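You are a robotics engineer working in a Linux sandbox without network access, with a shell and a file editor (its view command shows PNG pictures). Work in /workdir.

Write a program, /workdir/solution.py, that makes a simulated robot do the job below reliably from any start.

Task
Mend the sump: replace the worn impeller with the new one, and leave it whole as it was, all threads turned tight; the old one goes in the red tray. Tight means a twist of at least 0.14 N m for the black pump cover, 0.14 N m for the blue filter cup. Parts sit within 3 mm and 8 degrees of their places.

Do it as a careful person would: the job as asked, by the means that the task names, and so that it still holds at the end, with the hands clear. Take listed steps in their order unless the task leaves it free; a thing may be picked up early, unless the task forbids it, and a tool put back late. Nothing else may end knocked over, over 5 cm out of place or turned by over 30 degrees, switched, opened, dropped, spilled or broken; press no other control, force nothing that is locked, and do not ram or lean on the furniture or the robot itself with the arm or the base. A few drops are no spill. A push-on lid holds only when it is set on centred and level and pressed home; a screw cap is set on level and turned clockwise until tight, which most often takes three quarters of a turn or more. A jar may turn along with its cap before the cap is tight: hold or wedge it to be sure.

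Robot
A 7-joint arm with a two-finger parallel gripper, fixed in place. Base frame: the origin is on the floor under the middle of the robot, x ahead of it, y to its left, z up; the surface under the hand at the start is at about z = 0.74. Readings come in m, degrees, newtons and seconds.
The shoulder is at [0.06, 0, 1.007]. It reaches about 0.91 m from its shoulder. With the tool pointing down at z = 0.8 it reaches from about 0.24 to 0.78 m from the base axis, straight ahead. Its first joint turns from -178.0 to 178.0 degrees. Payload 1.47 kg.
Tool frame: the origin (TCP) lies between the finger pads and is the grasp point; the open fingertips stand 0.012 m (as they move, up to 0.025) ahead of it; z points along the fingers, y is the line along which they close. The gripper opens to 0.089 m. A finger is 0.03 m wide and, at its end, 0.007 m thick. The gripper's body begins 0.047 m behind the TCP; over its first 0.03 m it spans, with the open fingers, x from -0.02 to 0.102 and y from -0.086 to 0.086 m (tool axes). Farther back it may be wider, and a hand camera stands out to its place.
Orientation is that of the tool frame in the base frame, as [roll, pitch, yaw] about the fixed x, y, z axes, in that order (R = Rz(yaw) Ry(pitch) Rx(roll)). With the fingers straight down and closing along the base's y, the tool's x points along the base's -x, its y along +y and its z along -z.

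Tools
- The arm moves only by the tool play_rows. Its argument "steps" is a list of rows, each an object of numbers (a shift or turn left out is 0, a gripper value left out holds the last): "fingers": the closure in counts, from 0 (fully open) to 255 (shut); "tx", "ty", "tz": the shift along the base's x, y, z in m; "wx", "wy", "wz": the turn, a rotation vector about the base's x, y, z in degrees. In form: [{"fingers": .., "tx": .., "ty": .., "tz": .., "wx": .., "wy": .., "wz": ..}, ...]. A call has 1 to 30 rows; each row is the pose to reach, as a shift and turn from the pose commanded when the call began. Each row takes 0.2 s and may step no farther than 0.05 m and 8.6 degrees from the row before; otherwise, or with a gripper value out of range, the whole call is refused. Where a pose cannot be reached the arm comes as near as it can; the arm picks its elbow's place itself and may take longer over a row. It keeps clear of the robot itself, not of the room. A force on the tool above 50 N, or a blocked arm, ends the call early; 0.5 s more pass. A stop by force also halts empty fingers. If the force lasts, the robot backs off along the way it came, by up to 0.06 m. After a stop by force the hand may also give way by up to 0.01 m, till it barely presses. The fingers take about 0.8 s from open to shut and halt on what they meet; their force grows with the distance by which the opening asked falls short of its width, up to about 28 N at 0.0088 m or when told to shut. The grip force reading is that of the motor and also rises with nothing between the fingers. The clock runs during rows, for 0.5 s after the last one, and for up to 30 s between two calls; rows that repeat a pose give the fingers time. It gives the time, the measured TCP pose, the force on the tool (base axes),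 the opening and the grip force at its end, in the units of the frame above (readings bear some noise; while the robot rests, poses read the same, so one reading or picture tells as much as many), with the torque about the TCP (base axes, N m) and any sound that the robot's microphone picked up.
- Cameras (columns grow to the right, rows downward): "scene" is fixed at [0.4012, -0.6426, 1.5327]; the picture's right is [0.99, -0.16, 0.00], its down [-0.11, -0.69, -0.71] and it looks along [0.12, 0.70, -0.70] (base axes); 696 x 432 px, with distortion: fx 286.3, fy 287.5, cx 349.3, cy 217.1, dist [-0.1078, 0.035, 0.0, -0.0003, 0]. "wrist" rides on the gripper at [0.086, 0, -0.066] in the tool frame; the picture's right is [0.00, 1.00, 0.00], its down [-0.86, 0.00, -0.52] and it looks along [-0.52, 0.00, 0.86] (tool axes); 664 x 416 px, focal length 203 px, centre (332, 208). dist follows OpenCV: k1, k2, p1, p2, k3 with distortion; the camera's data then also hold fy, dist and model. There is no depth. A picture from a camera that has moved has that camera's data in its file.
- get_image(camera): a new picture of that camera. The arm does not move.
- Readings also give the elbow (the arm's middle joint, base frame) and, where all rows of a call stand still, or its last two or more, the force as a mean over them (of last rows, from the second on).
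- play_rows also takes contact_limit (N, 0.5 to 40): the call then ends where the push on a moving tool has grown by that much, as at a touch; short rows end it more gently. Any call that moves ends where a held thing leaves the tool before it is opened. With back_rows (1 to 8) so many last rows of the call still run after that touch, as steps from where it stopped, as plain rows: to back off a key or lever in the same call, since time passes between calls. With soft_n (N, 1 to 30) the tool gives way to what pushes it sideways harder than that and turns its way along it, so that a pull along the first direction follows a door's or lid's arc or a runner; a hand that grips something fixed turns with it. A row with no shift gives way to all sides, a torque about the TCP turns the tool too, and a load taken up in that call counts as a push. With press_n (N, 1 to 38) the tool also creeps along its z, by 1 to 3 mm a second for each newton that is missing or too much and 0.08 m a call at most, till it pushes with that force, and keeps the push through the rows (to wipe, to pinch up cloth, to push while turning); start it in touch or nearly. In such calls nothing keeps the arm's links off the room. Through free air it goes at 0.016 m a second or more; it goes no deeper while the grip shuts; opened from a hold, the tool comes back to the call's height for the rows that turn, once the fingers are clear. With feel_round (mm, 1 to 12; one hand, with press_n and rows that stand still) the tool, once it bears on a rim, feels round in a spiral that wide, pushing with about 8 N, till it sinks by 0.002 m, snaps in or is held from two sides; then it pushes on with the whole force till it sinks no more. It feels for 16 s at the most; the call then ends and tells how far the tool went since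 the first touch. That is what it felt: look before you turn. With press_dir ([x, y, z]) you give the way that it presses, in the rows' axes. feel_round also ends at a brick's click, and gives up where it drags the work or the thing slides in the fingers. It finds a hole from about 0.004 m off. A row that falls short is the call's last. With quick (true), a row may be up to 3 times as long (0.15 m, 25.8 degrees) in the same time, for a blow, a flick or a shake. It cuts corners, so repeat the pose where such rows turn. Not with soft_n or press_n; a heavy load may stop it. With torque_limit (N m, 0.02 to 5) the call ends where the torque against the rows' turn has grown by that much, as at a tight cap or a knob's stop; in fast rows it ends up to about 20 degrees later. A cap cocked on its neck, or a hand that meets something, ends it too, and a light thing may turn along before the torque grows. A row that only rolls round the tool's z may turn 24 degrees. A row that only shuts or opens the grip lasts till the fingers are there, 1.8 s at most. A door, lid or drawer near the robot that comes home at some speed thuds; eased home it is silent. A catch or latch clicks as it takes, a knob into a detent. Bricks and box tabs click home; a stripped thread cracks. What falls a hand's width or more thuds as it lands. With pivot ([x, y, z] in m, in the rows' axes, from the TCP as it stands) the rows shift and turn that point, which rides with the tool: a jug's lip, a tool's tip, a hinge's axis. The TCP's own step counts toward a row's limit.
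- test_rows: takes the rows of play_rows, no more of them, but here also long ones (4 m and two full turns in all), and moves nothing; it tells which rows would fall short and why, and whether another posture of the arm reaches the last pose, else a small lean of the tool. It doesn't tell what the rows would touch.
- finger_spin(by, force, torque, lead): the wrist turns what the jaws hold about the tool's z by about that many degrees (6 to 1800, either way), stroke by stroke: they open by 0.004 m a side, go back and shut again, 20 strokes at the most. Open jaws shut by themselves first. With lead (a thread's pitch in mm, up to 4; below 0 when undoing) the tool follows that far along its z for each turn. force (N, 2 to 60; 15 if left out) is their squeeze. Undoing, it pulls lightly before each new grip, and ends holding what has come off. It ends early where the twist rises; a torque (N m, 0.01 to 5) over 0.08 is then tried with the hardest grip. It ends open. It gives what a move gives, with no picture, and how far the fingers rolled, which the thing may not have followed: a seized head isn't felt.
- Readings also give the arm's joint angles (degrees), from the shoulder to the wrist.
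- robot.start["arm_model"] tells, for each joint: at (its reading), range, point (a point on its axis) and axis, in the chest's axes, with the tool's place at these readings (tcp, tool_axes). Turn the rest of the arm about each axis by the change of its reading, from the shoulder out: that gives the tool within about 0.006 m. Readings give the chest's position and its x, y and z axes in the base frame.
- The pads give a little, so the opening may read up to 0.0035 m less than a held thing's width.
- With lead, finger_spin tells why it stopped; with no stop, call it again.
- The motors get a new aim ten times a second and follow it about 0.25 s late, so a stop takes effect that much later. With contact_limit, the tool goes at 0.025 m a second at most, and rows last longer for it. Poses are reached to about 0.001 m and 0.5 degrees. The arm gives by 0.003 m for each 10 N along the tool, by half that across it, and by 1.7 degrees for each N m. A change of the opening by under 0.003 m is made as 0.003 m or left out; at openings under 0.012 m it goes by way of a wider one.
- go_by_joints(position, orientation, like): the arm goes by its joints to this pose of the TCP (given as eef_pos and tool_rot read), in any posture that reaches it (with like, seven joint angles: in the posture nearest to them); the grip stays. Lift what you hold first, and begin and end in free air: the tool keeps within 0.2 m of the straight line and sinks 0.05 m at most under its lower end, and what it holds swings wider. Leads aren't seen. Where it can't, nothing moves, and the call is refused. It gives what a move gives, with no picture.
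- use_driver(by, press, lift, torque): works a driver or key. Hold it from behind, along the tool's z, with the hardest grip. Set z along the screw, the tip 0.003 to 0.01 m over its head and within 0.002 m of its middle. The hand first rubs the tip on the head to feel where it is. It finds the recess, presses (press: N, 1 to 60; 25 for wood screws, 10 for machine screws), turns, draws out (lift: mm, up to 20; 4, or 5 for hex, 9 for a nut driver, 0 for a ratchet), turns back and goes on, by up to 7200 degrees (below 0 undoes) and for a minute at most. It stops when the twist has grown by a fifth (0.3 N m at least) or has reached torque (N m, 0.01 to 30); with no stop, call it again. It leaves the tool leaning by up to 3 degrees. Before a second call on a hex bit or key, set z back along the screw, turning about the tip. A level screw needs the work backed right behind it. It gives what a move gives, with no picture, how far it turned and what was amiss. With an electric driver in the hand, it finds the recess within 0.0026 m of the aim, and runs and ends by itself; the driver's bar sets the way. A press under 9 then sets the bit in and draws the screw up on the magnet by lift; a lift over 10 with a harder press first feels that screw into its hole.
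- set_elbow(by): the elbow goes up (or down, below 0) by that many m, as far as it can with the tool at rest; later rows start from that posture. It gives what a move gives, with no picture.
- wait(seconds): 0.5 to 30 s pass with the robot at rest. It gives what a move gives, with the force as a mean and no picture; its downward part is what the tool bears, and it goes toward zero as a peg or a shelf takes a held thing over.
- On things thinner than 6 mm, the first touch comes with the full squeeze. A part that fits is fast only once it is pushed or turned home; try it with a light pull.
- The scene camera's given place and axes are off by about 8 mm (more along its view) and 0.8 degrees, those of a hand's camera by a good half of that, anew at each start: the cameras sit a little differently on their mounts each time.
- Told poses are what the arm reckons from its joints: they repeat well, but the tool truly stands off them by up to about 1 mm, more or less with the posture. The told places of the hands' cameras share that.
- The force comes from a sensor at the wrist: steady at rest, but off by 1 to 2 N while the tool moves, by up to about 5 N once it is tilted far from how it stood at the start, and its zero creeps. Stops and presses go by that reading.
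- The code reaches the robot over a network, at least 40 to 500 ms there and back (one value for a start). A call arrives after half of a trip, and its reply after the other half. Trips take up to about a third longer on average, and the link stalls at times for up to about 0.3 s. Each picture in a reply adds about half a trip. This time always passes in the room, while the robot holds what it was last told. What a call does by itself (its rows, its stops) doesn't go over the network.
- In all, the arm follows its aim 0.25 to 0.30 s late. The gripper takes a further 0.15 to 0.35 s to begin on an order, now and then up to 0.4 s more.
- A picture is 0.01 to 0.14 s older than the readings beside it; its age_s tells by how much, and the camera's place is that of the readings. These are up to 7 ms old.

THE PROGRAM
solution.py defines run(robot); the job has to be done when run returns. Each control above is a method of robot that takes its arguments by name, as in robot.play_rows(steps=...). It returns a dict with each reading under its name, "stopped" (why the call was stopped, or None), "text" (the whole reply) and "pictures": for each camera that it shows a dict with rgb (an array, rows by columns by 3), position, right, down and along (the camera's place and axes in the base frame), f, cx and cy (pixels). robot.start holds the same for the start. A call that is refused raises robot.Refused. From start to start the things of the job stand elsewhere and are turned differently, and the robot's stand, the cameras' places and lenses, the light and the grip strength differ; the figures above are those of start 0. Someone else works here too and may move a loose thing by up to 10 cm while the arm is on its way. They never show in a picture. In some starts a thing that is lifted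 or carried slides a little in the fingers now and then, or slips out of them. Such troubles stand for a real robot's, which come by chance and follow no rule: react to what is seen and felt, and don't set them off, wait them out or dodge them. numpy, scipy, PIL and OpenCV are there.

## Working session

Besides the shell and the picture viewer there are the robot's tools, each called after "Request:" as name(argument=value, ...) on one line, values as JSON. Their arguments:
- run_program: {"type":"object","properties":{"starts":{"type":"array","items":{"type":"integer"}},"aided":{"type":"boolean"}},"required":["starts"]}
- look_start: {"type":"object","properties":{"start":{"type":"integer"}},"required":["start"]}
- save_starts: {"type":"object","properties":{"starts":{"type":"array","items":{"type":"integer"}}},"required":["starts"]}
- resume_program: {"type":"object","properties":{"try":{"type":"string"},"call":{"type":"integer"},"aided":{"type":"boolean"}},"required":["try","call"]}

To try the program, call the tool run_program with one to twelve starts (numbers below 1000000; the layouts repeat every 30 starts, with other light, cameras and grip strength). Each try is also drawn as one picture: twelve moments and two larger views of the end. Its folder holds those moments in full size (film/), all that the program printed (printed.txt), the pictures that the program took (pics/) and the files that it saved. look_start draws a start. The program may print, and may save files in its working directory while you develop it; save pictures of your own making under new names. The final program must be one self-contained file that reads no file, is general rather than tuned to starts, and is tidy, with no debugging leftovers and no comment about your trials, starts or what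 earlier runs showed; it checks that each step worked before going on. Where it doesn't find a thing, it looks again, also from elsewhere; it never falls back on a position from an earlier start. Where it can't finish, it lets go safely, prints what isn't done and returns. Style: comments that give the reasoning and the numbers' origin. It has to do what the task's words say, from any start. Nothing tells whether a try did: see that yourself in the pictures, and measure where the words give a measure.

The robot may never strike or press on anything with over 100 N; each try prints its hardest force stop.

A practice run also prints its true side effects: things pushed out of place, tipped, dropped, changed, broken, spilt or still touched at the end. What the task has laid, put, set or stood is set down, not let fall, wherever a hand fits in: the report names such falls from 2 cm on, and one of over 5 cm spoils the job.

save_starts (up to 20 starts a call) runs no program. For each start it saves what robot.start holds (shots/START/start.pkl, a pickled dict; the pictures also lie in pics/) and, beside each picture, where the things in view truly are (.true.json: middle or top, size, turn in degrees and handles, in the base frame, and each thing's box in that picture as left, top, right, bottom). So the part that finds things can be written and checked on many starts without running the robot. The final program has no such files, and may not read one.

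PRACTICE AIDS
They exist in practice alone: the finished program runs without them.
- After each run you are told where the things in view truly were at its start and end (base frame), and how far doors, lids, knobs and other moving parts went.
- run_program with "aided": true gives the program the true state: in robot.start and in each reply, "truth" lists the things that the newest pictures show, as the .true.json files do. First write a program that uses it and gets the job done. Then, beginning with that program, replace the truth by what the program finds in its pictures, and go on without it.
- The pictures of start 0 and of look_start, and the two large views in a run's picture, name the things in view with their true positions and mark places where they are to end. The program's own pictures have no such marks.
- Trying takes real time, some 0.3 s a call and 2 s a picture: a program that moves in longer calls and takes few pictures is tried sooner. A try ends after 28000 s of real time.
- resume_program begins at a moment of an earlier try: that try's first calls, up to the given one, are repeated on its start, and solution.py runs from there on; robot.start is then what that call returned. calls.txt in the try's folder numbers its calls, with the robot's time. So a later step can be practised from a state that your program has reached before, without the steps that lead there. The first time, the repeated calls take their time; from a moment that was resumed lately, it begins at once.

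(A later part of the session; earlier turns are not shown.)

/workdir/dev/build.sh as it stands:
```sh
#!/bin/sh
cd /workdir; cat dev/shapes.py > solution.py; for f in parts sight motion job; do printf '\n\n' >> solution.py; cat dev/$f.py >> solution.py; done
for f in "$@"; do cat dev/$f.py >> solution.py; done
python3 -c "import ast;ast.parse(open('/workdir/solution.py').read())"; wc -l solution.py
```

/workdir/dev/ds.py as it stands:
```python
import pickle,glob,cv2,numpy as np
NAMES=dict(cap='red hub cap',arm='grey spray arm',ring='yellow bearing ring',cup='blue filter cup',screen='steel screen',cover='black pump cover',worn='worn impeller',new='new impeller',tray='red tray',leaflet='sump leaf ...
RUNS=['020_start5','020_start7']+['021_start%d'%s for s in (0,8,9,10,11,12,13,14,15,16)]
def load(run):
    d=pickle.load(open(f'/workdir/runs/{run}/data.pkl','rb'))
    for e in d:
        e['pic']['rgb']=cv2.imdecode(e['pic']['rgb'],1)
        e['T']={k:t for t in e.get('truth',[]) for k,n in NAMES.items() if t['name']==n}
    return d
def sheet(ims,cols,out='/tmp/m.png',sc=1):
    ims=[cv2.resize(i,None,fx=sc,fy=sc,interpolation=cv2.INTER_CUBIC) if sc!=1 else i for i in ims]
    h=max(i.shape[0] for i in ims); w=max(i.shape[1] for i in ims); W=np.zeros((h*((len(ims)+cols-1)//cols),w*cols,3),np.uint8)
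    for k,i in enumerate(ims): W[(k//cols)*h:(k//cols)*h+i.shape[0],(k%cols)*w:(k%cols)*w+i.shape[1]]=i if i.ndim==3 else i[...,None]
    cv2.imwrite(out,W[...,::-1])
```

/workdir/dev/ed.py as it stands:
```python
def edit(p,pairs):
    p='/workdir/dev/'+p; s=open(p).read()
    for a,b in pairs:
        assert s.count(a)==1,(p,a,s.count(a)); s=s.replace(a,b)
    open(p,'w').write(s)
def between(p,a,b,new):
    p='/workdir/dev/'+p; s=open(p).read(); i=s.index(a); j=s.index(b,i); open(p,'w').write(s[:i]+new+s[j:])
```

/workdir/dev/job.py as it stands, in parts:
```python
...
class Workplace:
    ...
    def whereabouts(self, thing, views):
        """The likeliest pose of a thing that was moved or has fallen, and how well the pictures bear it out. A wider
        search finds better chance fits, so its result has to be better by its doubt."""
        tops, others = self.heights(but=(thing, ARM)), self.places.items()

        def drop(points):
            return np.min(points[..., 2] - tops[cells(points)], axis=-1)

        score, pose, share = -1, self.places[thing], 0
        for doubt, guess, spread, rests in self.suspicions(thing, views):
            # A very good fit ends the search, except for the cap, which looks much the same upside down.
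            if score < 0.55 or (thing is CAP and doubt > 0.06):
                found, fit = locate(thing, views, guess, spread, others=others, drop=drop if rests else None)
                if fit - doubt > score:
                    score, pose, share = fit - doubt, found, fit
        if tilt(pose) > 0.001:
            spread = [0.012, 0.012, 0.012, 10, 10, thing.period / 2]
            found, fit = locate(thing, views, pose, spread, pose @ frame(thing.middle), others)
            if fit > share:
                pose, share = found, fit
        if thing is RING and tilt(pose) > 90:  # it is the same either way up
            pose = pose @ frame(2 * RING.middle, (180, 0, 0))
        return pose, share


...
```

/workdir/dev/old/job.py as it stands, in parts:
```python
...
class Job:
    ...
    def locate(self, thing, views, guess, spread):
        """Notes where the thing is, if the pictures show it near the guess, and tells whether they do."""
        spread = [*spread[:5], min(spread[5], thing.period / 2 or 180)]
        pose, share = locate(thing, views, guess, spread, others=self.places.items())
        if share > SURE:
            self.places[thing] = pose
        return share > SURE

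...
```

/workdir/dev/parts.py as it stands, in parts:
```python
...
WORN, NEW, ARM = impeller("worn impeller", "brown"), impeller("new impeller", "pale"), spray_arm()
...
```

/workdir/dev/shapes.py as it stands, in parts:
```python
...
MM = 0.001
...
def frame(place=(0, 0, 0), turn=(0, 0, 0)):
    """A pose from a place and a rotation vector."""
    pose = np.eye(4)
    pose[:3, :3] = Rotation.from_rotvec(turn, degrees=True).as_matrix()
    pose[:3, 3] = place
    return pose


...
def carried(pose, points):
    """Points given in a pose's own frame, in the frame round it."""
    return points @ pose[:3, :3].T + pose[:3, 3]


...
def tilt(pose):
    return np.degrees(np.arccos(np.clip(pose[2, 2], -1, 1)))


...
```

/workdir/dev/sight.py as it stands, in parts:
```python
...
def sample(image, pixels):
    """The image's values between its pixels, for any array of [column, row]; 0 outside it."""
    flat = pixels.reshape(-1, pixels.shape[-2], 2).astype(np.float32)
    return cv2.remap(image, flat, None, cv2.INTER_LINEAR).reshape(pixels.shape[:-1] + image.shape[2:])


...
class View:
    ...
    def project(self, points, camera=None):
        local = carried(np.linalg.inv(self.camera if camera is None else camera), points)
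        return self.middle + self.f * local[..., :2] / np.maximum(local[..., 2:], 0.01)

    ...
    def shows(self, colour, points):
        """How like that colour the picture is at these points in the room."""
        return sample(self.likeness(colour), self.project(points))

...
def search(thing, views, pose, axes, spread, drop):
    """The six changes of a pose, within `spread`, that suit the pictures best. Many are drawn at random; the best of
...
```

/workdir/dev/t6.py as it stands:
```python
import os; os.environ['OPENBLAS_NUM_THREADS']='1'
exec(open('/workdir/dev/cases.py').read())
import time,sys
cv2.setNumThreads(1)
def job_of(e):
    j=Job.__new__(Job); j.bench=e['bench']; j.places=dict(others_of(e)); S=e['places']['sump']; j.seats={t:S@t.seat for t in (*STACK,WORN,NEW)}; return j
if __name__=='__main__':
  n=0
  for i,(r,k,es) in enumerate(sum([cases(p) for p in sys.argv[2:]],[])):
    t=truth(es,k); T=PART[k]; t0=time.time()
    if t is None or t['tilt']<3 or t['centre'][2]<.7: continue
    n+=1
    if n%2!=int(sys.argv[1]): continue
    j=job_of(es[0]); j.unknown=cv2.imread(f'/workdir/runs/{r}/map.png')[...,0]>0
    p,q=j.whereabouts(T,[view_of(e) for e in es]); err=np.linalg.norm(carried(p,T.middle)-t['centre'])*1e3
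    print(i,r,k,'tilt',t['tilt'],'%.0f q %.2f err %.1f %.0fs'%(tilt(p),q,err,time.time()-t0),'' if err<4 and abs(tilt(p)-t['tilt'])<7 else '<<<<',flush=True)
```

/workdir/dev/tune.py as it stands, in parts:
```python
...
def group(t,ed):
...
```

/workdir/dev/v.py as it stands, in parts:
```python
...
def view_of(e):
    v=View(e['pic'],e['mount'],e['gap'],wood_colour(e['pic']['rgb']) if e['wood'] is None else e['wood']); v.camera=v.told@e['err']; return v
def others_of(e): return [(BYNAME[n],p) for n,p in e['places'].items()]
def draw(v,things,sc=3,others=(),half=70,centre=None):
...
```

View /tmp/m.png

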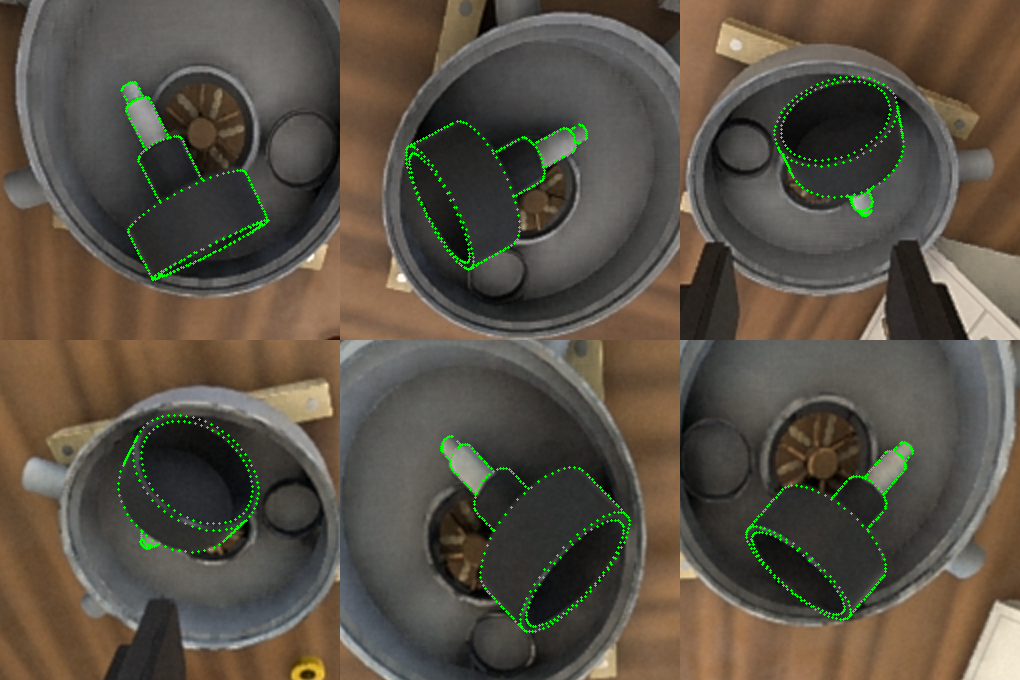

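```bash
cd /workdir; cat > /tmp/e.py <<'EOF'
exec(open('/workdir/dev/ed.py').read())
edit('job.py',[("""        if tilt(pose) > 0.001:
            spread = [0.012, 0.012, 0.012, 10, 10, thing.period / 2]
            found, fit = locate(thing, views, pose, spread, pose @ frame(thing.middle), others)
""","""        # A tilted pose is refined. The body of a thing that lies looks much the same end for end, so that is tried too.
        flipped = pose @ frame([0, 0, thing.solids[0].high], (180, 0, 0))
        for guess in [pose] * (tilt(pose) > 0.001) + [flipped] * (tilt(pose) > 45):
            spread = [0.012, 0.012, 0.012, 10, 10, thing.period / 2]
            found, fit = locate(thing, views, guess, spread, guess @ frame(thing.middle), others)
""".replace("[pose] * (tilt(pose) > 0.001) + [flipped] * (tilt(pose) > 45)","[pose, flipped] if tilt(pose) > 45 else [pose] if tilt(pose) > 0.001 else []"))])
EOF
python3 /tmp/e.py; sh dev/build.sh harness drops
python3 dev/t6.py 0 026 027 028 > /tmp/a.txt & python3 dev/t6.py 1 026 027 028 > /tmp/b.txt; wait; sort -n /tmp/a.txt /tmp/b.txt | grep "cover\|<<<"
```

```text
1503 solution.py
5 026_start11 cover tilt 36 36 q 0.66 err 1.2 9s 
14 026_start3 arm tilt 90 95 q 0.45 err 5.1 39s <<<<
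17 026_start4 cover tilt 119 120 q 0.55 err 2.3 36s 
20 026_start6 cover tilt 109 109 q 0.55 err 1.5 33s 
27 026_start9 cover tilt 116 104 q 0.24 err 352.9 42s <<<<
28 027_start10 cover tilt 116 116 q 0.68 err 1.5 41s 
40 027_start13 cover tilt 115 115 q 0.51 err 2.1 42s 
45 027_start4 cover tilt 120 121 q 0.56 err 1.4 36s 
47 027_start6 cover tilt 51 52 q 0.54 err 1.7 33s 
48 027_start6 screen tilt 5 0 q 0.36 err 290.3 16s <<<<
53 028_start25 cover tilt 117 117 q 0.69 err 2.2 23s 
```

Request:
run_program(starts=[4,6,10,11,13,15,16,12], aided=true)

```text
start 4: the program ran to its end; ended at 1505 s after 664 calls; force stops 0; side effects: none; picture: runs/029_start4/film.png
truly, at the start (base frame, m): new impeller middle [0.607, -0.344, 0.752], turned 100.0 degrees; steel screen middle [0.65, -0.06, 0.821], turned -90.0 degrees; yellow bearing ring middle [0.65, -0.06, 0.85], turned -90.0 degrees; grey spray arm middle [0.65, -0.06, 0.864], turned -90.0 degrees; black pump cover middle [0.65, -0.06, 0.83], turned -90.0 degrees; blue filter cup middle [0.584, -0.06, 0.805], turned -90.0 degrees; red hub cap middle [0.65, -0.06, 0.882], turned -90.0 degrees; sump tray top [0.76, 0.24, 0.744], turned -90.0 degrees
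truly, at the end (base frame, m): steel screen middle [0.65, -0.059, 0.821], turned -90.0 degrees; yellow bearing ring middle [0.65, -0.06, 0.85], turned -136.0 degrees; grey spray arm middle [0.65, -0.06, 0.864], turned -90.0 degrees; black pump cover middle [0.65, -0.06, 0.83], turned -77.0 degrees; blue filter cup middle [0.584, -0.06, 0.805], turned -89.0 degrees; red hub cap middle [0.65, -0.06, 0.882], turned -90.0 degrees; worn impeller middle [0.761, 0.241, 0.756], turned 19.0 degrees; sump tray top [0.76, 0.24, 0.744], turned -90.0 degrees; red tray middle [0.76, 0.24, 0.752], turned -90.0 degrees
The blue filter cup left the fingers.
The steel screen left the fingers.
The black pump cover left the fingers.
The black pump cover left the fingers.
The black pump cover is tight: 0.26 N m after 360 degrees.
The steel screen left the fingers.
The blue filter cup left the fingers.
The blue filter cup is tight: 0.26 N m after 356 degrees.
The yellow bearing ring left the fingers.
The red hub cap left the fingers.
The sump is mended and whole; the worn impeller lies in the red tray.

start 6: the program ran to its end; ended at 1005 s after 283 calls; force stops 0; side effects: none; picture: runs/029_start6/film.png
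truly, at the start (base frame, m): new impeller middle [0.439, -0.143, 0.752], turned 126.0 degrees; steel screen middle [0.65, -0.16, 0.821], turned -90.0 degrees; yellow bearing ring middle [0.65, -0.16, 0.85], turned -90.0 degrees; grey spray arm middle [0.65, -0.16, 0.864], turned -90.0 degrees; black pump cover middle [0.65, -0.16, 0.83], turned -90.0 degrees; blue filter cup middle [0.584, -0.16, 0.805], turned -90.0 degrees; red hub cap middle [0.65, -0.16, 0.882], turned -90.0 degrees; sump tray top [0.76, 0.14, 0.744], turned -90.0 degrees
truly, at the end (base frame, m): new impeller middle [0.439, -0.143, 0.752], turned 126.0 degrees; steel screen middle [0.651, -0.16, 0.821], turned -90.0 degrees; yellow bearing ring middle [0.65, -0.16, 0.85], turned -90.0 degrees; grey spray arm middle [0.606, -0.197, 0.833], turned -99.0 degrees; black pump cover middle [0.65, -0.16, 0.83], turned -90.0 degrees; blue filter cup middle [0.584, -0.16, 0.805], turned -90.0 degrees; red hub cap middle [0.501, 0.01, 0.748], turned -87.0 degrees; sump tray top [0.76, 0.14, 0.744], turned -90.0 degrees; red tray middle [0.76, 0.14, 0.752], turned -90.0 degrees
The red hub cap left the fingers.
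The grey spray arm left the fingers.
Trouble: the grey spray arm is not to be found.
Trouble: the grey spray arm is not to be found.
Trouble: the grey spray arm is not to be found.
Trouble: the grey spray arm is not to be found.
Trouble: the grey spray arm is not to be found.
Giving up: the grey spray arm is not to be found. Not done: taking off the grey spray arm; taking off the yellow bearing ring; taking off the blue filter cup; taking off the steel screen; taking off the black pump cover; laying the worn impeller in the red tray; fitting the new impeller; fitting the black pump cover; fitting the steel screen; fitting the blue filter cup; fitting the yellow bearing ring; fitting the grey spray arm; fitting the red hub cap and pressing it home; making sure that the worn impeller is still in the tray.

start 10: the program ran to its end; ended at 801 s after 337 calls; force stops 0; side effects: none; picture: runs/029_start10/film.png
truly, at the start (base frame, m): new impeller middle [0.449, -0.365, 0.752], turned 160.0 degrees; steel screen middle [0.65, -0.31, 0.821], turned -90.0 degrees; yellow bearing ring middle [0.65, -0.31, 0.85], turned -90.0 degrees; grey spray arm middle [0.65, -0.31, 0.864], turned -90.0 degrees; black pump cover middle [0.65, -0.31, 0.83], turned -90.0 degrees; blue filter cup middle [0.584, -0.31, 0.805], turned -90.0 degrees; red hub cap middle [0.65, -0.31, 0.882], turned -90.0 degrees; sump tray top [0.76, -0.01, 0.744], turned -90.0 degrees
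truly, at the end (base frame, m): new impeller middle [0.65, -0.31, 0.79], turned 90.0 degrees; steel screen middle [0.56, 0.12, 0.749], turned -90.0 degrees; yellow bearing ring middle [0.611, -0.09, 0.746], turned -75.0 degrees; grey spray arm middle [0.41, -0.119, 0.748], turned -99.0 degrees; black pump cover middle [0.606, -0.31, 0.854], turned -166.0 degrees; blue filter cup middle [0.42, -0.481, 0.769], turned -90.0 degrees; red hub cap middle [0.51, -0.131, 0.748], turned -90.0 degrees; worn impeller middle [0.759, -0.009, 0.756], turned 0.0 degrees; sump tray top [0.76, -0.01, 0.744], turned -90.0 degrees; sump leaflet middle [0.901, -0.527, 0.873], turned -90.0 degrees; red tray middle [0.76, -0.01, 0.752], turned -90.0 degrees
The black pump cover left the fingers.
The worn impeller left the fingers.
The black pump cover left the fingers.
Trouble: the way was not free (out of reach).
Trouble: the way was not free (out of reach).
Trouble: the way was not free (out of reach).
Trouble: the way was not free (out of reach).
Trouble: the way was not free (out of reach).
Giving up: the way was not free (out of reach). Not done: fitting the black pump cover; fitting the steel screen; fitting the blue filter cup; fitting the yellow bearing ring; fitting the grey spray arm; fitting the red hub cap and pressing it home; making sure that the worn impeller is still in the tray.

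start 11: the program ran to its end; ended at 741 s after 368 calls; force stops 0; side effects: none; picture: runs/029_start11/film.png
truly, at the start (base frame, m): new impeller middle [0.473, -0.306, 0.752], turned 13.0 degrees; steel screen middle [0.65, -0.31, 0.821], turned -90.0 degrees; yellow bearing ring middle [0.65, -0.31, 0.85], turned -90.0 degrees; grey spray arm middle [0.65, -0.31, 0.864], turned -90.0 degrees; black pump cover middle [0.65, -0.31, 0.83], turned -90.0 degrees; blue filter cup middle [0.584, -0.31, 0.805], turned -90.0 degrees; red hub cap middle [0.65, -0.31, 0.882], turned -90.0 degrees; sump tray top [0.76, -0.01, 0.744], turned -90.0 degrees
truly, at the end (base frame, m): steel screen middle [0.58, -0.121, 0.759], turned -77.0 degrees; grey spray arm middle [0.37, -0.381, 0.748], turned -90.0 degrees; black pump cover middle [0.65, -0.31, 0.83], turned -88.0 degrees; blue filter cup middle [0.409, -0.131, 0.769], turned -90.0 degrees; red hub cap middle [0.51, -0.131, 0.748], turned -90.0 degrees; worn impeller middle [0.759, -0.009, 0.756], turned -1.0 degrees; sump tray top [0.76, -0.01, 0.744], turned -90.0 degrees; red tray middle [0.76, -0.01, 0.752], turned -90.0 degrees
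The yellow bearing ring left the fingers.
The worn impeller left the fingers.
The new impeller left the fingers.
The black pump cover is tight: 0.26 N m after 355 degrees.
The steel screen left the fingers.
Trouble: the arm cannot bring the steel screen there.
Trouble: the arm cannot bring the steel screen there.
Trouble: the arm cannot bring the steel screen there.
Trouble: the arm cannot bring the steel screen there.
Trouble: the arm cannot bring the steel screen there.
Giving up: the arm cannot bring the steel screen there. Not done: fitting the steel screen; fitting the blue filter cup; fitting the yellow bearing ring; fitting the grey spray arm; fitting the red hub cap and pressing it home; making sure that the worn impeller is still in the tray.

start 13: the program ran to its end; ended at 926 s after 293 calls; force stops 0; side effects: none; picture: runs/029_start13/film.png
truly, at the start (base frame, m): new impeller middle [0.482, -0.33, 0.752], turned -144.0 degrees; steel screen middle [0.65, -0.26, 0.821], turned -90.0 degrees; yellow bearing ring middle [0.65, -0.26, 0.85], turned -90.0 degrees; grey spray arm middle [0.65, -0.26, 0.864], turned -90.0 degrees; black pump cover middle [0.65, -0.26, 0.83], turned -90.0 degrees; blue filter cup middle [0.584, -0.26, 0.805], turned -90.0 degrees; red hub cap middle [0.65, -0.26, 0.882], turned -90.0 degrees; sump tray top [0.76, 0.04, 0.744], turned -90.0 degrees
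truly, at the end (base frame, m): new impeller middle [0.482, -0.33, 0.752], turned -144.0 degrees; steel screen middle [0.46, 0.07, 0.749], turned -90.0 degrees; yellow bearing ring middle [0.6, -0.04, 0.746], turned -90.0 degrees; grey spray arm middle [0.339, -0.26, 0.748], turned -90.0 degrees; black pump cover middle [0.675, -0.268, 0.808], turned -12.0 degrees; blue filter cup middle [0.48, -0.109, 0.769], turned -90.0 degrees; red hub cap middle [0.43, -0.21, 0.748], turned -90.0 degrees; worn impeller middle [0.65, -0.26, 0.79], turned -90.0 degrees; red tray middle [0.76, 0.04, 0.752], turned -90.0 degrees; sump leaflet middle [0.909, -0.593, 0.873], turned -93.0 degrees
The black pump cover left the fingers.
Trouble: the black pump cover is not to be found.
Trouble: the black pump cover is not to be found.
Trouble: the fingers did not get the black pump cover.
Trouble: the fingers did not get the black pump cover.
Trouble: the fingers met something on their way to the black pump cover.
Giving up: the fingers met something on their way to the black pump cover. Not done: taking off the black pump cover; laying the worn impeller in the red tray; fitting the new impeller; fitting the black pump cover; fitting the steel screen; fitting the blue filter cup; fitting the yellow bearing ring; fitting the grey spray arm; fitting the red hub cap and pressing it home; making sure that the worn impeller is still in the tray.

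start 15: the program ran to its end; ended at 1421 s after 462 calls; force stops 0; side effects: none; picture: runs/029_start15/film.png
truly, at the start (base frame, m): new impeller middle [0.4, -0.283, 0.752], turned -55.0 degrees; steel screen middle [0.65, -0.26, 0.821], turned -90.0 degrees; grey spray arm middle [0.65, -0.26, 0.864], turned -90.0 degrees; black pump cover middle [0.65, -0.26, 0.83], turned -90.0 degrees; blue filter cup middle [0.584, -0.26, 0.805], turned -90.0 degrees; red hub cap middle [0.65, -0.26, 0.882], turned -90.0 degrees; sump tray top [0.76, 0.04, 0.744], turned -90.0 degrees
truly, at the end (base frame, m): new impeller middle [0.4, -0.283, 0.752], turned -55.0 degrees; steel screen middle [0.3, -0.44, 0.749], turned -90.0 degrees; yellow bearing ring middle [0.47, -0.401, 0.746], turned -81.0 degrees; grey spray arm middle [0.589, 0.049, 0.748], turned -90.0 degrees; black pump cover middle [0.459, 0.019, 0.794], turned -90.0 degrees; blue filter cup middle [0.429, -0.171, 0.769], turned -90.0 degrees; red hub cap middle [0.5, -0.091, 0.748], turned -90.0 degrees; worn impeller middle [0.495, 0.22, 0.752], turned -93.0 degrees; sump tray top [0.76, 0.04, 0.744], turned -90.0 degrees; red tray middle [0.76, 0.04, 0.752], turned -90.0 degrees
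The yellow bearing ring left the fingers.
The steel screen left the fingers.
The worn impeller left the fingers.
Trouble: the worn impeller has moved.
Trouble: the worn impeller is not to be found.
Trouble: the worn impeller is not to be found.
Trouble: the worn impeller is not to be found.
Trouble: the worn impeller is not to be found.
Giving up: the worn impeller is not to be found. Not done: laying the worn impeller in the red tray; fitting the new impeller; fitting the black pump cover; fitting the steel screen; fitting the blue filter cup; fitting the yellow bearing ring; fitting the grey spray arm; fitting the red hub cap and pressing it home; making sure that the worn impeller is still in the tray.

start 16: the program ran to its end; ended at 1881 s after 686 calls; force stops 0; side effects: none; picture: runs/029_start16/film.png
truly, at the start (base frame, m): new impeller middle [0.446, -0.429, 0.752], turned 65.0 degrees; steel screen middle [0.65, -0.36, 0.821], turned -90.0 degrees; yellow bearing ring middle [0.65, -0.36, 0.85], turned -90.0 degrees; grey spray arm middle [0.65, -0.36, 0.864], turned -90.0 degrees; black pump cover middle [0.65, -0.36, 0.83], turned -90.0 degrees; blue filter cup middle [0.584, -0.36, 0.805], turned -90.0 degrees; red hub cap middle [0.65, -0.36, 0.882], turned -90.0 degrees; sump tray top [0.76, -0.06, 0.744], turned -90.0 degrees
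truly, at the end (base frame, m): steel screen middle [0.65, -0.361, 0.821], turned -91.0 degrees; yellow bearing ring middle [0.65, -0.36, 0.85], turned -76.0 degrees; grey spray arm middle [0.62, -0.36, 0.839], turned -90.0 degrees; black pump cover middle [0.65, -0.36, 0.83], turned -78.0 degrees; blue filter cup middle [0.584, -0.36, 0.805], turned 93.0 degrees; red hub cap middle [0.43, -0.31, 0.748], turned -90.0 degrees; worn impeller middle [0.76, -0.06, 0.756], turned -4.0 degrees; sump tray top [0.76, -0.06, 0.744], turned -90.0 degrees; red tray middle [0.76, -0.06, 0.752], turned -90.0 degrees; sump leaflet middle [0.844, -0.71, 0.873], turned -82.0 degrees
The yellow bearing ring left the fingers.
The blue filter cup left the fingers.
The steel screen left the fingers.
The black pump cover left the fingers.
The worn impeller left the fingers.
Trouble: the worn impeller has moved.
The black pump cover left the fingers.
The black pump cover is tight: 0.26 N m after 356 degrees.
The steel screen left the fingers.
The blue filter cup left the fingers.
The blue filter cup is tight: 0.26 N m after 355 degrees.
The grey spray arm left the fingers.
Trouble: the grey spray arm is out of reach.
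Trouble: the grey spray arm is out of reach.
Trouble: the grey spray arm is out of reach.
Trouble: the grey spray arm is out of reach.
Trouble: the grey spray arm is out of reach.
Giving up: the grey spray arm is out of reach. Not done: fitting the grey spray arm; fitting the red hub cap and pressing it home; making sure that the worn impeller is still in the tray.

start 12: the program ran to its end; ended at 1551 s after 601 calls; force stops 0; side effects: none; picture: runs/029_start12/film.png
truly, at the start (base frame, m): new impeller middle [0.571, -0.378, 0.752], turned 53.0 degrees; steel screen middle [0.65, -0.16, 0.821], turned -90.0 degrees; grey spray arm middle [0.65, -0.16, 0.864], turned -90.0 degrees; black pump cover middle [0.65, -0.16, 0.83], turned -90.0 degrees; blue filter cup middle [0.584, -0.16, 0.805], turned -90.0 degrees; red hub cap middle [0.65, -0.16, 0.882], turned -90.0 degrees; sump tray top [0.76, 0.14, 0.744], turned -90.0 degrees
truly, at the end (base frame, m): steel screen middle [0.511, 0.21, 0.757], turned -90.0 degrees; grey spray arm middle [0.43, -0.221, 0.748], turned -90.0 degrees; black pump cover middle [0.65, -0.16, 0.83], turned -104.0 degrees; blue filter cup middle [0.4, 0.03, 0.769], turned -90.0 degrees; red hub cap middle [0.499, 0.009, 0.748], turned -89.0 degrees; worn impeller middle [0.76, 0.14, 0.756], turned 72.0 degrees; sump tray top [0.76, 0.14, 0.744], turned -90.0 degrees; red tray middle [0.76, 0.14, 0.752], turned -90.0 degrees
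The blue filter cup left the fingers.
The steel screen left the fingers.
The black pump cover left the fingers.
Trouble: the black pump cover has moved.
The worn impeller left the fingers.
The new impeller left the fingers.
The black pump cover left the fingers.
The black pump cover is tight: 0.30 N m after 363 degrees.
The steel screen left the fingers.
Trouble: the fingers met something on their way to the steel screen.
Trouble: the steel screen has moved.
Trouble: the steel screen has moved.
Trouble: the steel screen has moved.
Trouble: the steel screen has moved.
Giving up: the steel screen has moved. Not done: fitting the steel screen; fitting the blue filter cup; fitting the yellow bearing ring; fitting the grey spray arm; fitting the red hub cap and pressing it home; making sure that the worn impeller is still in the tray.
```

```bash
cd /workdir; show(){ n=$(grep -n "! DROP" runs/029_start$1/events.txt | tail -1 | cut -d: -f1); echo "=== $1"; sed -n "$n,\$p" runs/029_start$1/events.txt | awk '!/ loc /||/q 0\.[3-9]/||/ 1 sp/' | head -$2 | sed 's/ d \[[^]]*\]//; s/ [0-9.]*s$//' | cut -c1-175; }; show 15 14; show 12 20; show 10 10; show 11 8
```

```text
=== 15
[242 548] ! DROP worn impeller fall 0.017 [0.096 0.263 0.042]
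[242 548] ! discard forced
[243 549] > discard worn impeller
[246 553]   loc tray 1 sp 0.015 q 0.53 [0.7598, 0.0402, 0.7534] yaw 89.8 tilt 0.0 err [-0.2, 0.2, 1.4] y -90.0 t 0
[252 563]   loc impeller 3 sp 0.13 q 0.31 [0.8085, 0.0434, 0.7589] yaw 88.1 tilt 99.5 err [68.5, 91.4, -5.1] y -19.0 t 29
[266 623]   loc impeller 3 sp 0.027000000000000003 q 0.40 [0.7397, -0.0475, 0.7638] yaw 33.9 tilt 27.3 err [-0.3, 0.5, -0.2] y -19.0 t 29
[266 623]   loc impeller 3 sp 0.012 q 0.39 [0.7397, -0.0475, 0.7638] yaw 33.8 tilt 27.0 err [-0.3, 0.5, -0.2] y -19.0 t 29
[266 623] > plan_grip worn impeller
[266 623] < plan_grip [ 0.739  -0.0596  0.7873 37.1747 27.2213 -1.5953  0.018 ] 
[268 657]   loc impeller 1 sp 0.006 q 0.39 [0.7396, -0.0478, 0.7638] yaw 34.8 tilt 27.3 err [-0.4, 0.2, -0.2] y -19.0 t 29
[272 664]   loc impeller 1 sp 0.008 q 0.41 [0.7397, -0.0482, 0.7632] yaw 34.5 tilt 29.0 err [-0.3, 0.8, -0.8] y -19.0 t 29
[275 674]     {'contact_limit': 3.5} row 15: touch; the commanded pose now lies on the row's line [] [0.4921, 0.1506, 0.7783] [0.0, -0.1, -0.1]
[279 679]   loc impeller 1 sp 0.015 q 0.39 [0.4917, 0.1503, 0.7534] yaw -30.1 tilt 0.0 err [0.7, 0.3, 1.4] y -90.0 t 0
[281 681]   loc impeller 1 sp 0.015 q 0.38 [0.4918, 0.1503, 0.7534] yaw -30.1 tilt 0.0 err [0.8, 0.3, 1.4] y -90.0 t 0
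=== 12
[460 1153] ! DROP steel screen fall 0.015 [0.    0.    0.158]
[460 1153] ! put_on forced
[461 1154] > put_on steel screen
[468 1167]   loc screen 3 sp 0.003 q 0.35 [0.6511, -0.1602, 0.8218] yaw -91.5 tilt 0.0 err [51.1, -193.2, 63.8] y -96.0 t 5
[482 1216]   loc screen 3 sp 0.13 q 0.86 [0.5999, 0.0334, 0.7579] yaw -96.1 tilt 5.1 err [-0.1, 0.4, -0.1] y -96.0 t 5
[482 1216]   loc screen 3 sp 0.012 q 0.86 [0.5999, 0.0334, 0.7579] yaw -96.1 tilt 5.1 err [-0.1, 0.4, -0.1] y -96.0 t 5
[482 1216] > plan_grip steel screen
[482 1216] < plan_grip [   0.6018    0.0338    0.7788 -111.1458   -1.0516    5.0294    0.042 ] 
[485 1242]   loc screen 1 sp 0.006 q 0.81 [0.5998, 0.033, 0.7579] yaw -95.7 tilt 5.1 err [-0.2, -0.0, -0.1] y -96.0 t 5
[489 1250]   loc screen 1 sp 0.008 q 0.76 [0.5992, 0.0331, 0.7576] yaw -95.7 tilt 5.2 err [0.2, 0.1, -0.4] y -96.0 t 5
[492 1261]     {'contact_limit': 3.5} row 10: touch; the commanded pose now lies on the row's line [] [0.5103, 0.21, 0.7813] [0.1, 0.2, -1.2]
[496 1267]   loc screen 1 sp 0.015 q 0.50 [0.508, 0.2111, 0.749] yaw -90.7 tilt 0.0 err [-2.0, 2.1, -8.0] y -90.0 t 5
[498 1270]   loc screen 1 sp 0.015 q 0.51 [0.5079, 0.2115, 0.749] yaw -90.9 tilt 0.0 err [-2.1, 2.5, -8.0] y -90.0 t 5
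[498 1270] > plan_grip steel screen
[498 1270] < plan_grip [  0.5079   0.2115   0.77   -90.8887   0.       0.       0.042 ] 
[500 1274]   loc screen 1 sp 0.006 q 0.37 [0.5084, 0.2136, 0.749] yaw -89.0 tilt 0.0 err [-1.6, 4.6, -8.0] y -90.0 t 5
[502 1280]     {'contact_limit': 3.5} row 9: touch; the commanded pose now lies on the row's line, [] [0.509, 0.2141, 0.7747] [-0.7, -0.2, 1.0]
[502 1280] ! put_on the fingers met something on their way to the steel screen
[502 1280] > put_on steel screen
[509 1293]   loc screen 3 sp 0.13 q 0.40 [0.5093, 0.2131, 0.749] yaw -88.7 tilt 0.0 err [-0.7, 3.1, -8.0] y -90.0 t 5
=== 10
[299 699] ! DROP black pump cover fall 0.015 [-0.039  0.001  0.095]
[299 699] ! put_on forced
[300 701] > put_on black pump cover
[307 713]   loc cover 3 sp 0.13 q 0.67 [0.6057, -0.3101, 0.8531] yaw -92.5 tilt 26.8 err [-0.3, -0.1, -0.9] y -166.0 t 27
[307 713]   loc cover 3 sp 0.012 q 0.67 [0.6057, -0.3101, 0.8531] yaw -92.5 tilt 26.8 err [-0.3, -0.1, -0.9] y -166.0 t 27
[307 713] > plan_grip black pump cover
[307 713] < plan_grip [  0.6128  -0.31     0.8671 -17.156   -3.6719  17.286    0.03  ] 
[308 724]     {} None ['out of reach, approached as far as the arm can: row 14 (row 14: the arm is stretched; short by 0.003 m and 3.0 degrees)'] [0.6294, -0.3059, 0.955] [-0.
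[308 724] ! put_on the way was not free (out of reach)
[308 724] > put_on black pump cover
=== 11
[335 660] ! DROP steel screen fall 0.015 [-0.016  0.035  0.158]
[335 660] ! put_on forced
[336 661] > put_on steel screen
[343 670]   loc screen 3 sp 0.003 q 0.38 [0.6501, -0.3091, 0.8241] yaw -83.8 tilt 0.0 err [70.1, -188.1, 65.1] y -77.0 t 6
[357 710]   loc screen 3 sp 0.13 q 0.35 [0.581, -0.1199, 0.7487] yaw -77.6 tilt 0.0 err [1.0, 1.1, -10.3] y -77.0 t 6
[357 710]   loc screen 3 sp 0.13 q 0.84 [0.5803, -0.1203, 0.7591] yaw -76.9 tilt 5.9 err [0.3, 0.7, 0.1] y -77.0 t 6
[357 710]   loc screen 3 sp 0.012 q 0.84 [0.5803, -0.1203, 0.7591] yaw -76.9 tilt 5.9 err [0.3, 0.7, 0.1] y -77.0 t 6
[357 710] > plan_grip steel screen
```

```bash
cd /workdir; grep -n "ring\|DROP" runs/029_start12/events.txt | sed 's/ d \[[^]]*\]//; s/ [0-9.]*s$//' | cut -c1-150 | tail -12; n=$(grep -n "! DROP" runs/029_start12/events.txt | tail -1 | cut -d: -f1); sed -n "$((n-6)),${n}p" runs/029_start12/events.txt | cut -c1-170; cat > /tmp/t.py <<'EOF'
exec(open('/workdir/dev/v.py').read())
d=load('029_start12'); ims=[]
for c in (452,463,470,478,493,505):
    e=[e for e in d if e['call']>=c][0]; v=view_of(e); ims.append(cv2.resize(np.clip(v.rgb*1.15,0,255).astype(np.uint8),(498,312))); print(e['call'],[(k,t['centre'],t['tilt']) for k,t in e['T'].items() if k in('ring','screen')])
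sheet(ims,2)
EOF
python3 /tmp/t.py
```

```text
43:[55 136]   loc ring 1 sp 0.015 q 0.71 [0.6499, -0.1595, 0.85] yaw -90.2 tilt 0.0 err [-0.1, 0.5, 0.0] y -90.0 t 0
44:[55 136] > plan_grip yellow bearing ring
46:[57 139]   loc ring 1 sp 0.006 q 0.70 [0.6498, -0.1595, 0.85] yaw -90.2 tilt 0.0 err [-0.2, 0.5, 0.0] y -90.0 t 0
47:[61 147]   loc ring 1 sp 0.004 q 0.61 [0.6498, -0.1596, 0.85] yaw -90.2 tilt 0.0 err [-0.2, 0.4, 0.0] y -90.0 t 0
49:[68 164]   loc ring 1 sp 0.015 q 0.64 [0.6002, 0.0606, 0.746] yaw -75.2 tilt 0.0 err [0.2, 0.6, 0.0] y -75.0 t 0
62:[92 221] ! DROP blue filter cup fall 0.028 [-0.236  0.175  0.026]
78:[132 312] ! DROP steel screen fall 0.024 [-0.112  0.252  0.039]
110:[196 475] ! DROP black pump cover fall 0.027 [-0.321 -0.095  0.026]
133:[245 591] ! DROP worn impeller fall 0.016 [0.09  0.244 0.042]
184:[317 836] ! DROP new impeller fall 0.015 [-0.066 -0.181  0.02 ]
212:[363 939] ! DROP black pump cover fall 0.015 [-0.037 -0.014  0.095]
246:[460 1153] ! DROP steel screen fall 0.015 [0.    0.    0.158]
[447 1122] > put_on steel screen
[451 1131]   loc screen 1 sp 0.015 q 0.86 [0.4907, 0.1998, 0.749] yaw -90.4 tilt 0.0 d [-0.2, 0.1, 0.0] err [-0.3, 0.8, 0.0] y -90.0 t 0 0.7s
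[451 1131] > plan_grip steel screen
[451 1131] < plan_grip [  0.4907   0.1998   0.77   -90.4337   0.       0.       0.042 ] 
[453 1135]   loc screen 1 sp 0.006 q 0.77 [0.4905, 0.1996, 0.749] yaw -90.3 tilt 0.0 d [-0.1, -0.1, 0.0] err [-0.5, 0.6, 0.0] y -90.0 t 0 1.0s
[457 1143]   loc screen 1 sp 0.004 q 0.80 [0.4907, 0.1997, 0.749] yaw -90.2 tilt 0.0 d [0.2, 0.1, 0.0] err [-0.3, 0.7, 0.0] y -90.0 t 0 0.6s
[460 1153] ! DROP steel screen fall 0.015 [0.    0.    0.158]
453 [('screen', [0.491, 0.199, 0.749], 0)]
464 [('screen', [0.6, 0.033, 0.758], 5), ('ring', [0.559, 0.253, 0.746], 0)]
471 [('screen', [0.6, 0.033, 0.758], 5), ('ring', [0.559, 0.253, 0.746], 0)]
478 [('screen', [0.6, 0.033, 0.758], 5), ('ring', [0.559, 0.253, 0.746], 0)]
496 [('screen', [0.51, 0.209, 0.757], 5)]
505 [('screen', [0.51, 0.21, 0.757], 5)]
```

View /tmp/m.png

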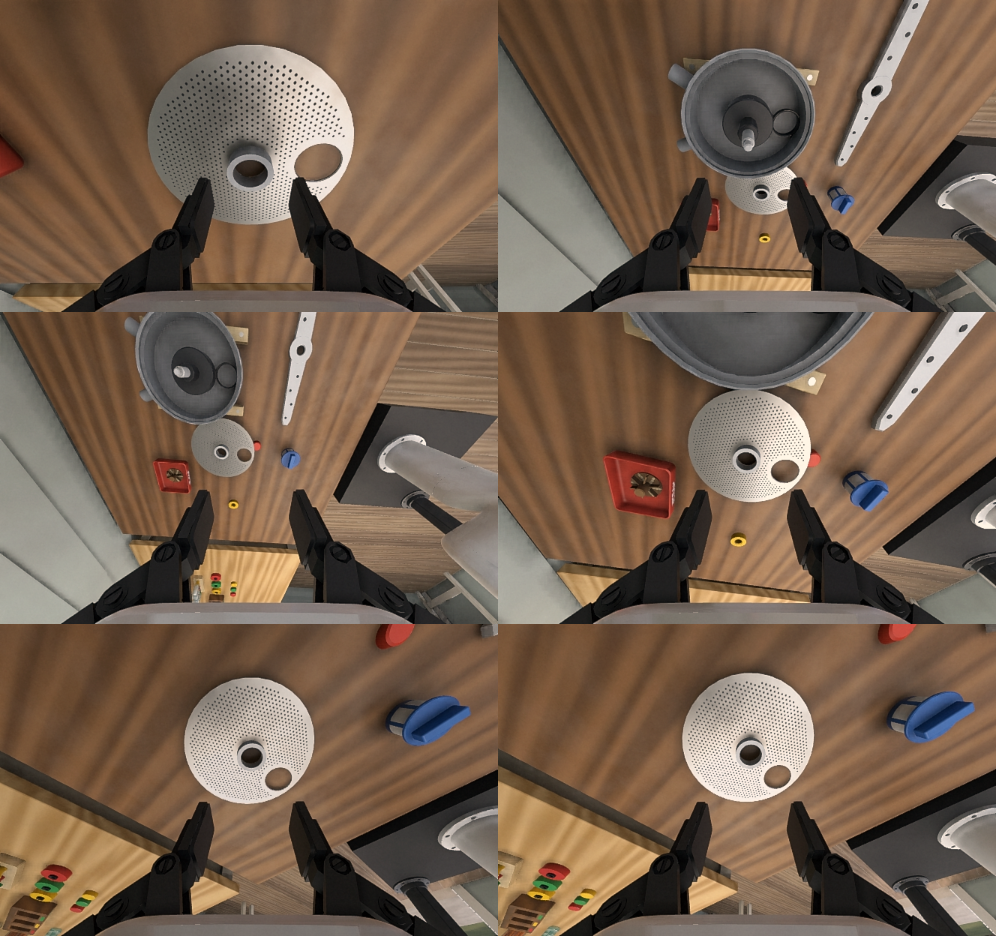

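```bash
cd /workdir; cat > dev/stats.py <<'EOF'
import re,glob,sys,collections,numpy as np
R=collections.defaultdict(list)
for p in sys.argv[1:]:
  for f in glob.glob(f'/workdir/runs/{p}_*/events.txt'):
    step=''
    for l in open(f):
        m=re.search(r'> (take_off|discard|put_on|press_cap|survey) ?(.*)',l)
        if m: step=m.group(1)
        m=re.search(r'loc (\w+) (\d) sp ([\d.]+) q ([\d.]+) \[(.*?)\] yaw \S+ tilt (\S+) d .*? err \[(.*?)\] y \S+ t (\d+)',l)
        if not m or step=='survey': continue
        n,v,sp,q,c,ti,e,t=m.groups(); e=np.linalg.norm(eval(e)); c=eval(c)
        if n=='impeller': n='worn' if step=='discard' else 'new'
        if float(sp)==.01: continue
        R[n,'3' if int(v)>=3 else sp if v=='1' else '2', 'ok' if e<3 and abs(float(ti)-int(t))<6 else 'bad' if e>12 else 'mid'].append(float(q))
for n in 'cap arm ring cup screen cover worn new tray'.split():
    s=n.ljust(7)
    for v in ('0.015','0.006','0.004','2','3'):
        a=R[n,v,'ok']; b=R[n,v,'bad']
        s+=f' | {v}: '+(f'{min(a):.2f} {np.median(a):.2f}' if a else '-')+(f' bad {max(b):.2f}' if b else '')
    print(s)
EOF
python3 dev/stats.py 025 026 027 028 029;  n=$(grep -n "has moved" runs/029_start15/events.txt | head -1 | cut -d: -f1); sed -n "$((n-1)),$((n+12))p" runs/029_start15/events.txt | sed 's/ d \[[^]]*\]//; s/ [0-9.]*s$//'| cut -c1-150
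```

```text
cap     | 0.015: 0.44 0.64 bad 0.45 | 0.006: 0.52 0.66 bad 0.23 | 0.004: 0.47 0.62 | 2: 0.60 0.71 bad 0.54 | 3: 0.56 0.69 bad 0.44
arm     | 0.015: 0.51 0.62 | 0.006: 0.52 0.59 | 0.004: 0.46 0.55 | 2: 0.54 0.57 | 3: 0.45 0.52 bad 0.39
ring    | 0.015: 0.51 0.66 bad 0.02 | 0.006: 0.59 0.71 bad 0.01 | 0.004: 0.51 0.59 | 2: 0.68 0.72 | 3: 0.57 0.67 bad 0.21
cup     | 0.015: 0.60 0.68 bad 0.24 | 0.006: 0.33 0.63 | 0.004: 0.42 0.60 | 2: 0.62 0.68 | 3: 0.43 0.55 bad 0.31
screen  | 0.015: 0.62 0.81 bad 0.18 | 0.006: 0.61 0.77 bad 0.29 | 0.004: 0.56 0.74 | 2: 0.67 0.78 bad 0.34 | 3: 0.72 0.83 bad 0.38
cover   | 0.015: 0.53 0.67 | 0.006: 0.52 0.65 bad 0.01 | 0.004: 0.36 0.50 | 2: 0.60 0.68 bad 0.31 | 3: 0.50 0.63 bad 0.37
worn    | 0.015: 0.38 0.53 | 0.006: 0.39 0.59 bad 0.02 | 0.004: 0.39 0.52 | 2: - | 3: 0.33 0.39 bad 0.40
new     | 0.015: 0.53 0.64 bad 0.02 | 0.006: 0.53 0.63 bad 0.16 | 0.004: 0.02 0.49 | 2: 0.57 0.68 | 3: 0.56 0.65 bad 0.53
tray    | 0.015: 0.47 0.63 bad 0.33 | 0.006: - | 0.004: - | 2: - | 3: 0.59 0.63 bad 0.29
[283 684]   loc impeller 1 sp 0.006 q 0.02 [0.4915, 0.1505, 0.7534] yaw -30.0 tilt 0.0 err [-3.5, -69.5, 1.4] y -93.0 t 0
[283 684] ! discard the worn impeller has moved
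[283 684] > discard worn impeller
[285 689]   loc tray 1 sp 0.015 q 0.47 [0.76, 0.04, 0.7534] yaw 89.8 tilt 0.0 err [-0.0, 0.0, 1.4] y -90.0 t 0
[291 701]   loc impeller 3 sp 0.13 q 0.35 [0.4957, 0.22, 0.7534] yaw -33.2 tilt 0.0 err [0.7, 0.0, 1.4] y -93.0 t 0
[291 701]   loc impeller 3 sp 0.003 q 0.06 [0.6477, -0.2615, 0.7926] yaw -31.1 tilt 0.0 err [152.7, -481.5, 40.6] y -93.0 t 0
[291 701]   loc impeller 3 sp 0.13 q 0.03 [0.492, 0.1496, 0.7541] yaw -30.8 tilt 0.7 err [-3.0, -70.4, 2.1] y -93.0 t 0
[291 701]   loc impeller 3 sp 0.05 q 0.03 [0.6488, -0.2599, 0.775] yaw -30.1 tilt 0.6 err [153.8, -479.9, 23.0] y -93.0 t 0
[291 701]   loc impeller 3 sp 0.027000000000000003 q 0.37 [0.4954, 0.22, 0.7518] yaw -33.5 tilt 2.2 err [0.4, 0.0, -0.2] y -93.0 t 0
[291 701]   loc impeller 3 sp 0.07 q 0.05 [0.6473, -0.2609, 0.7923] yaw -29.1 tilt 2.0 err [152.3, -480.9, 40.3] y -93.0 t 0
[291 701]   loc impeller 3 sp 0.13 q 0.40 [0.5751, 0.0906, 0.7344] yaw -94.0 tilt 83.9 err [80.1, -129.4, -17.6] y -93.0 t 0
[305 758]   loc impeller 3 sp 0.13 q 0.37 [0.4959, 0.2204, 0.7534] yaw -33.0 tilt 0.0 err [0.9, 0.4, 1.4] y -93.0 t 0
[305 758]   loc impeller 3 sp 0.003 q 0.00 [0.6496, -0.2601, 0.7907] yaw -30.1 tilt 0.0 err [154.6, -480.1, 38.7] y -93.0 t 0
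[305 758]   loc impeller 3 sp 0.13 q 0.09 [0.5038, 0.2132, 0.7529] yaw -29.5 tilt 1.0 err [8.8, -6.8, 0.9] y -93.0 t 0
```

```bash
cd /workdir; cat > /tmp/t.py <<'EOF'
import re,glob,numpy as np
for p in ('025','026','027','028','029'):
  for f in sorted(glob.glob(f'/workdir/runs/{p}_*/events.txt')):
    step=''; k=0
    for l in open(f):
        m=re.search(r'> (take_off|discard|put_on|press_cap|survey) ?(.*)',l)
        if m: step=m.group(1)
        m=re.search(r'loc (\w+) (\d) sp ([\d.]+) q ([\d.]+) \[(.*?)\] yaw \S+ tilt (\S+) d .*? err \[(.*?)\] y \S+ t (\d+)',l)
        if not m or step=='survey': continue
        n,v,sp,q,c,ti,e,t=m.groups()
        if float(sp)!=.01 and np.linalg.norm(eval(e))>12 and float(q)>.38 and k<2: k+=1; print(f.split('/')[-2],l.split()[0],n,v,sp[:5],q,c,ti,e,t)
EOF
python3 /tmp/t.py; cat > /tmp/t.py <<'EOF'
exec(open('/workdir/dev/v.py').read())
d=load('029_start15'); ims=[]
for c in (268,279,289,291):
    e=[e for e in d if e['call']>=c][0]; v=view_of(e); t=e['T']['worn']; p=frame(np.array(t['centre'])-WORN.middle,(0,0,t['yaw']))
    if c==268: p=e['places']['worn impeller']
    p,q=locate(WORN,[v],p,[.003,.003,.002,0,0,30]); print(q,np.mean(v.shows('brown',carried(p,WORN.flesh[:300]))))
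    ims.append((draw(v,[],4,(),32,centre=t['centre']),draw(v,[(WORN,p)],4,(),32,centre=t['centre'])))
sheet([i[0] for i in ims]+[i[1] for i in ims],4)
EOF
python3 /tmp/t.py
```

```text
025_start9 [32 cap 1 0.015 0.45 0.4429, -0.1232, 0.7743 0.0 -0.1, -15.2, 26.3 0
025_start9 [36 cap 1 0.015 0.41 0.4436, -0.1222, 0.7743 0.0 0.6, -14.2, 26.3 0
026_start10 [224 impeller 3 0.13 0.53 0.8056, -0.3847, 0.7375 118.4 216.6, -79.7, -50.5 180
026_start10 [233 impeller 3 0.05 0.48 0.8072, -0.3847, 0.7351 119.2 218.2, -79.7, -52.9 180
027_start6 [596 cap 2 0.012 0.39 0.762, 0.1538, 0.7767 49.3 602.0, -87.2, 768.7 180
027_start6 [602 cap 3 0.13 0.41 0.8017, 0.1341, 0.7518 90.0 641.7, -106.9, 743.8 180
029_start15 [291 impeller 3 0.13 0.40 0.5751, 0.0906, 0.7344 83.9 80.1, -129.4, -17.6 0
029_start6 [103 arm 3 0.13 0.39 0.5471, -0.2225, 0.7815 50.9 -58.9, -25.5, -51.5 152
029_start6 [103 arm 3 0.012 0.39 0.5466, -0.2228, 0.7809 50.9 -59.4, -25.8, -52.1 152
0.38623126157584386 0.71548426
0.3952698322432786 0.52513486
0.3807976128085512 0.501495
0.3235358071342268 0.52409244
```

View /tmp/m.png

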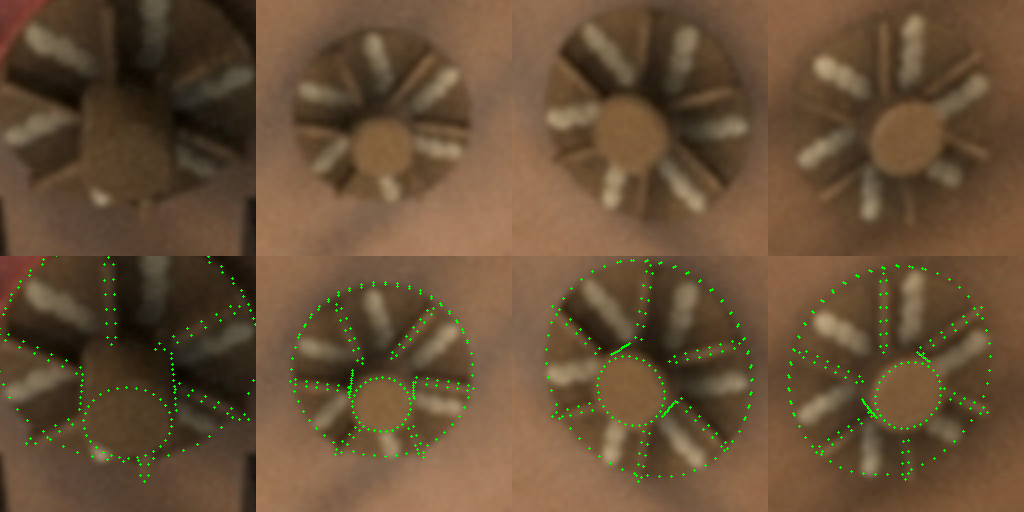

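```bash
cd /workdir; cat > /tmp/t.py <<'EOF'
exec(open('/workdir/dev/v.py').read())
ims=[]
for r in ('029_start15','028_start18','028_start23','028_start27'):
    d=load(r); n=0
    for e in d:
        t=e['T'].get('worn')
        if not t or e['held'] or t['tilt'] or 'worn impeller' not in e['places']: continue
        v=view_of(e); dist=np.linalg.norm(v.camera[:3,3]-t['centre'])
        if dist>.23 or dist<.13 or np.linalg.norm(e['places']['worn impeller'][:2,3]-t['centre'][:2])>.003: continue
        p,q=locate(WORN,[v],frame(np.array(t['centre'])-WORN.middle,(0,0,t['yaw'])),[.002,.002,.001,0,0,4],others=others_of(e))
        if q<.35: continue
        g=np.arange(-30,30,.25)*MM; X,Y=np.meshgrid(g,-g); im=np.clip(sample(v.rgb,v.project(carried(p,np.dstack([X,Y,np.full(X.shape,.004)]))))*1.6,0,255).astype(np.uint8)
        for k in range(0,240,40): im[k,:]//=2; im[:,k]//=2
        ims.append(im); n+=1
        if n==2: break
sheet(ims,4)
EOF
python3 /tmp/t.py
```

```text
(no output)
```

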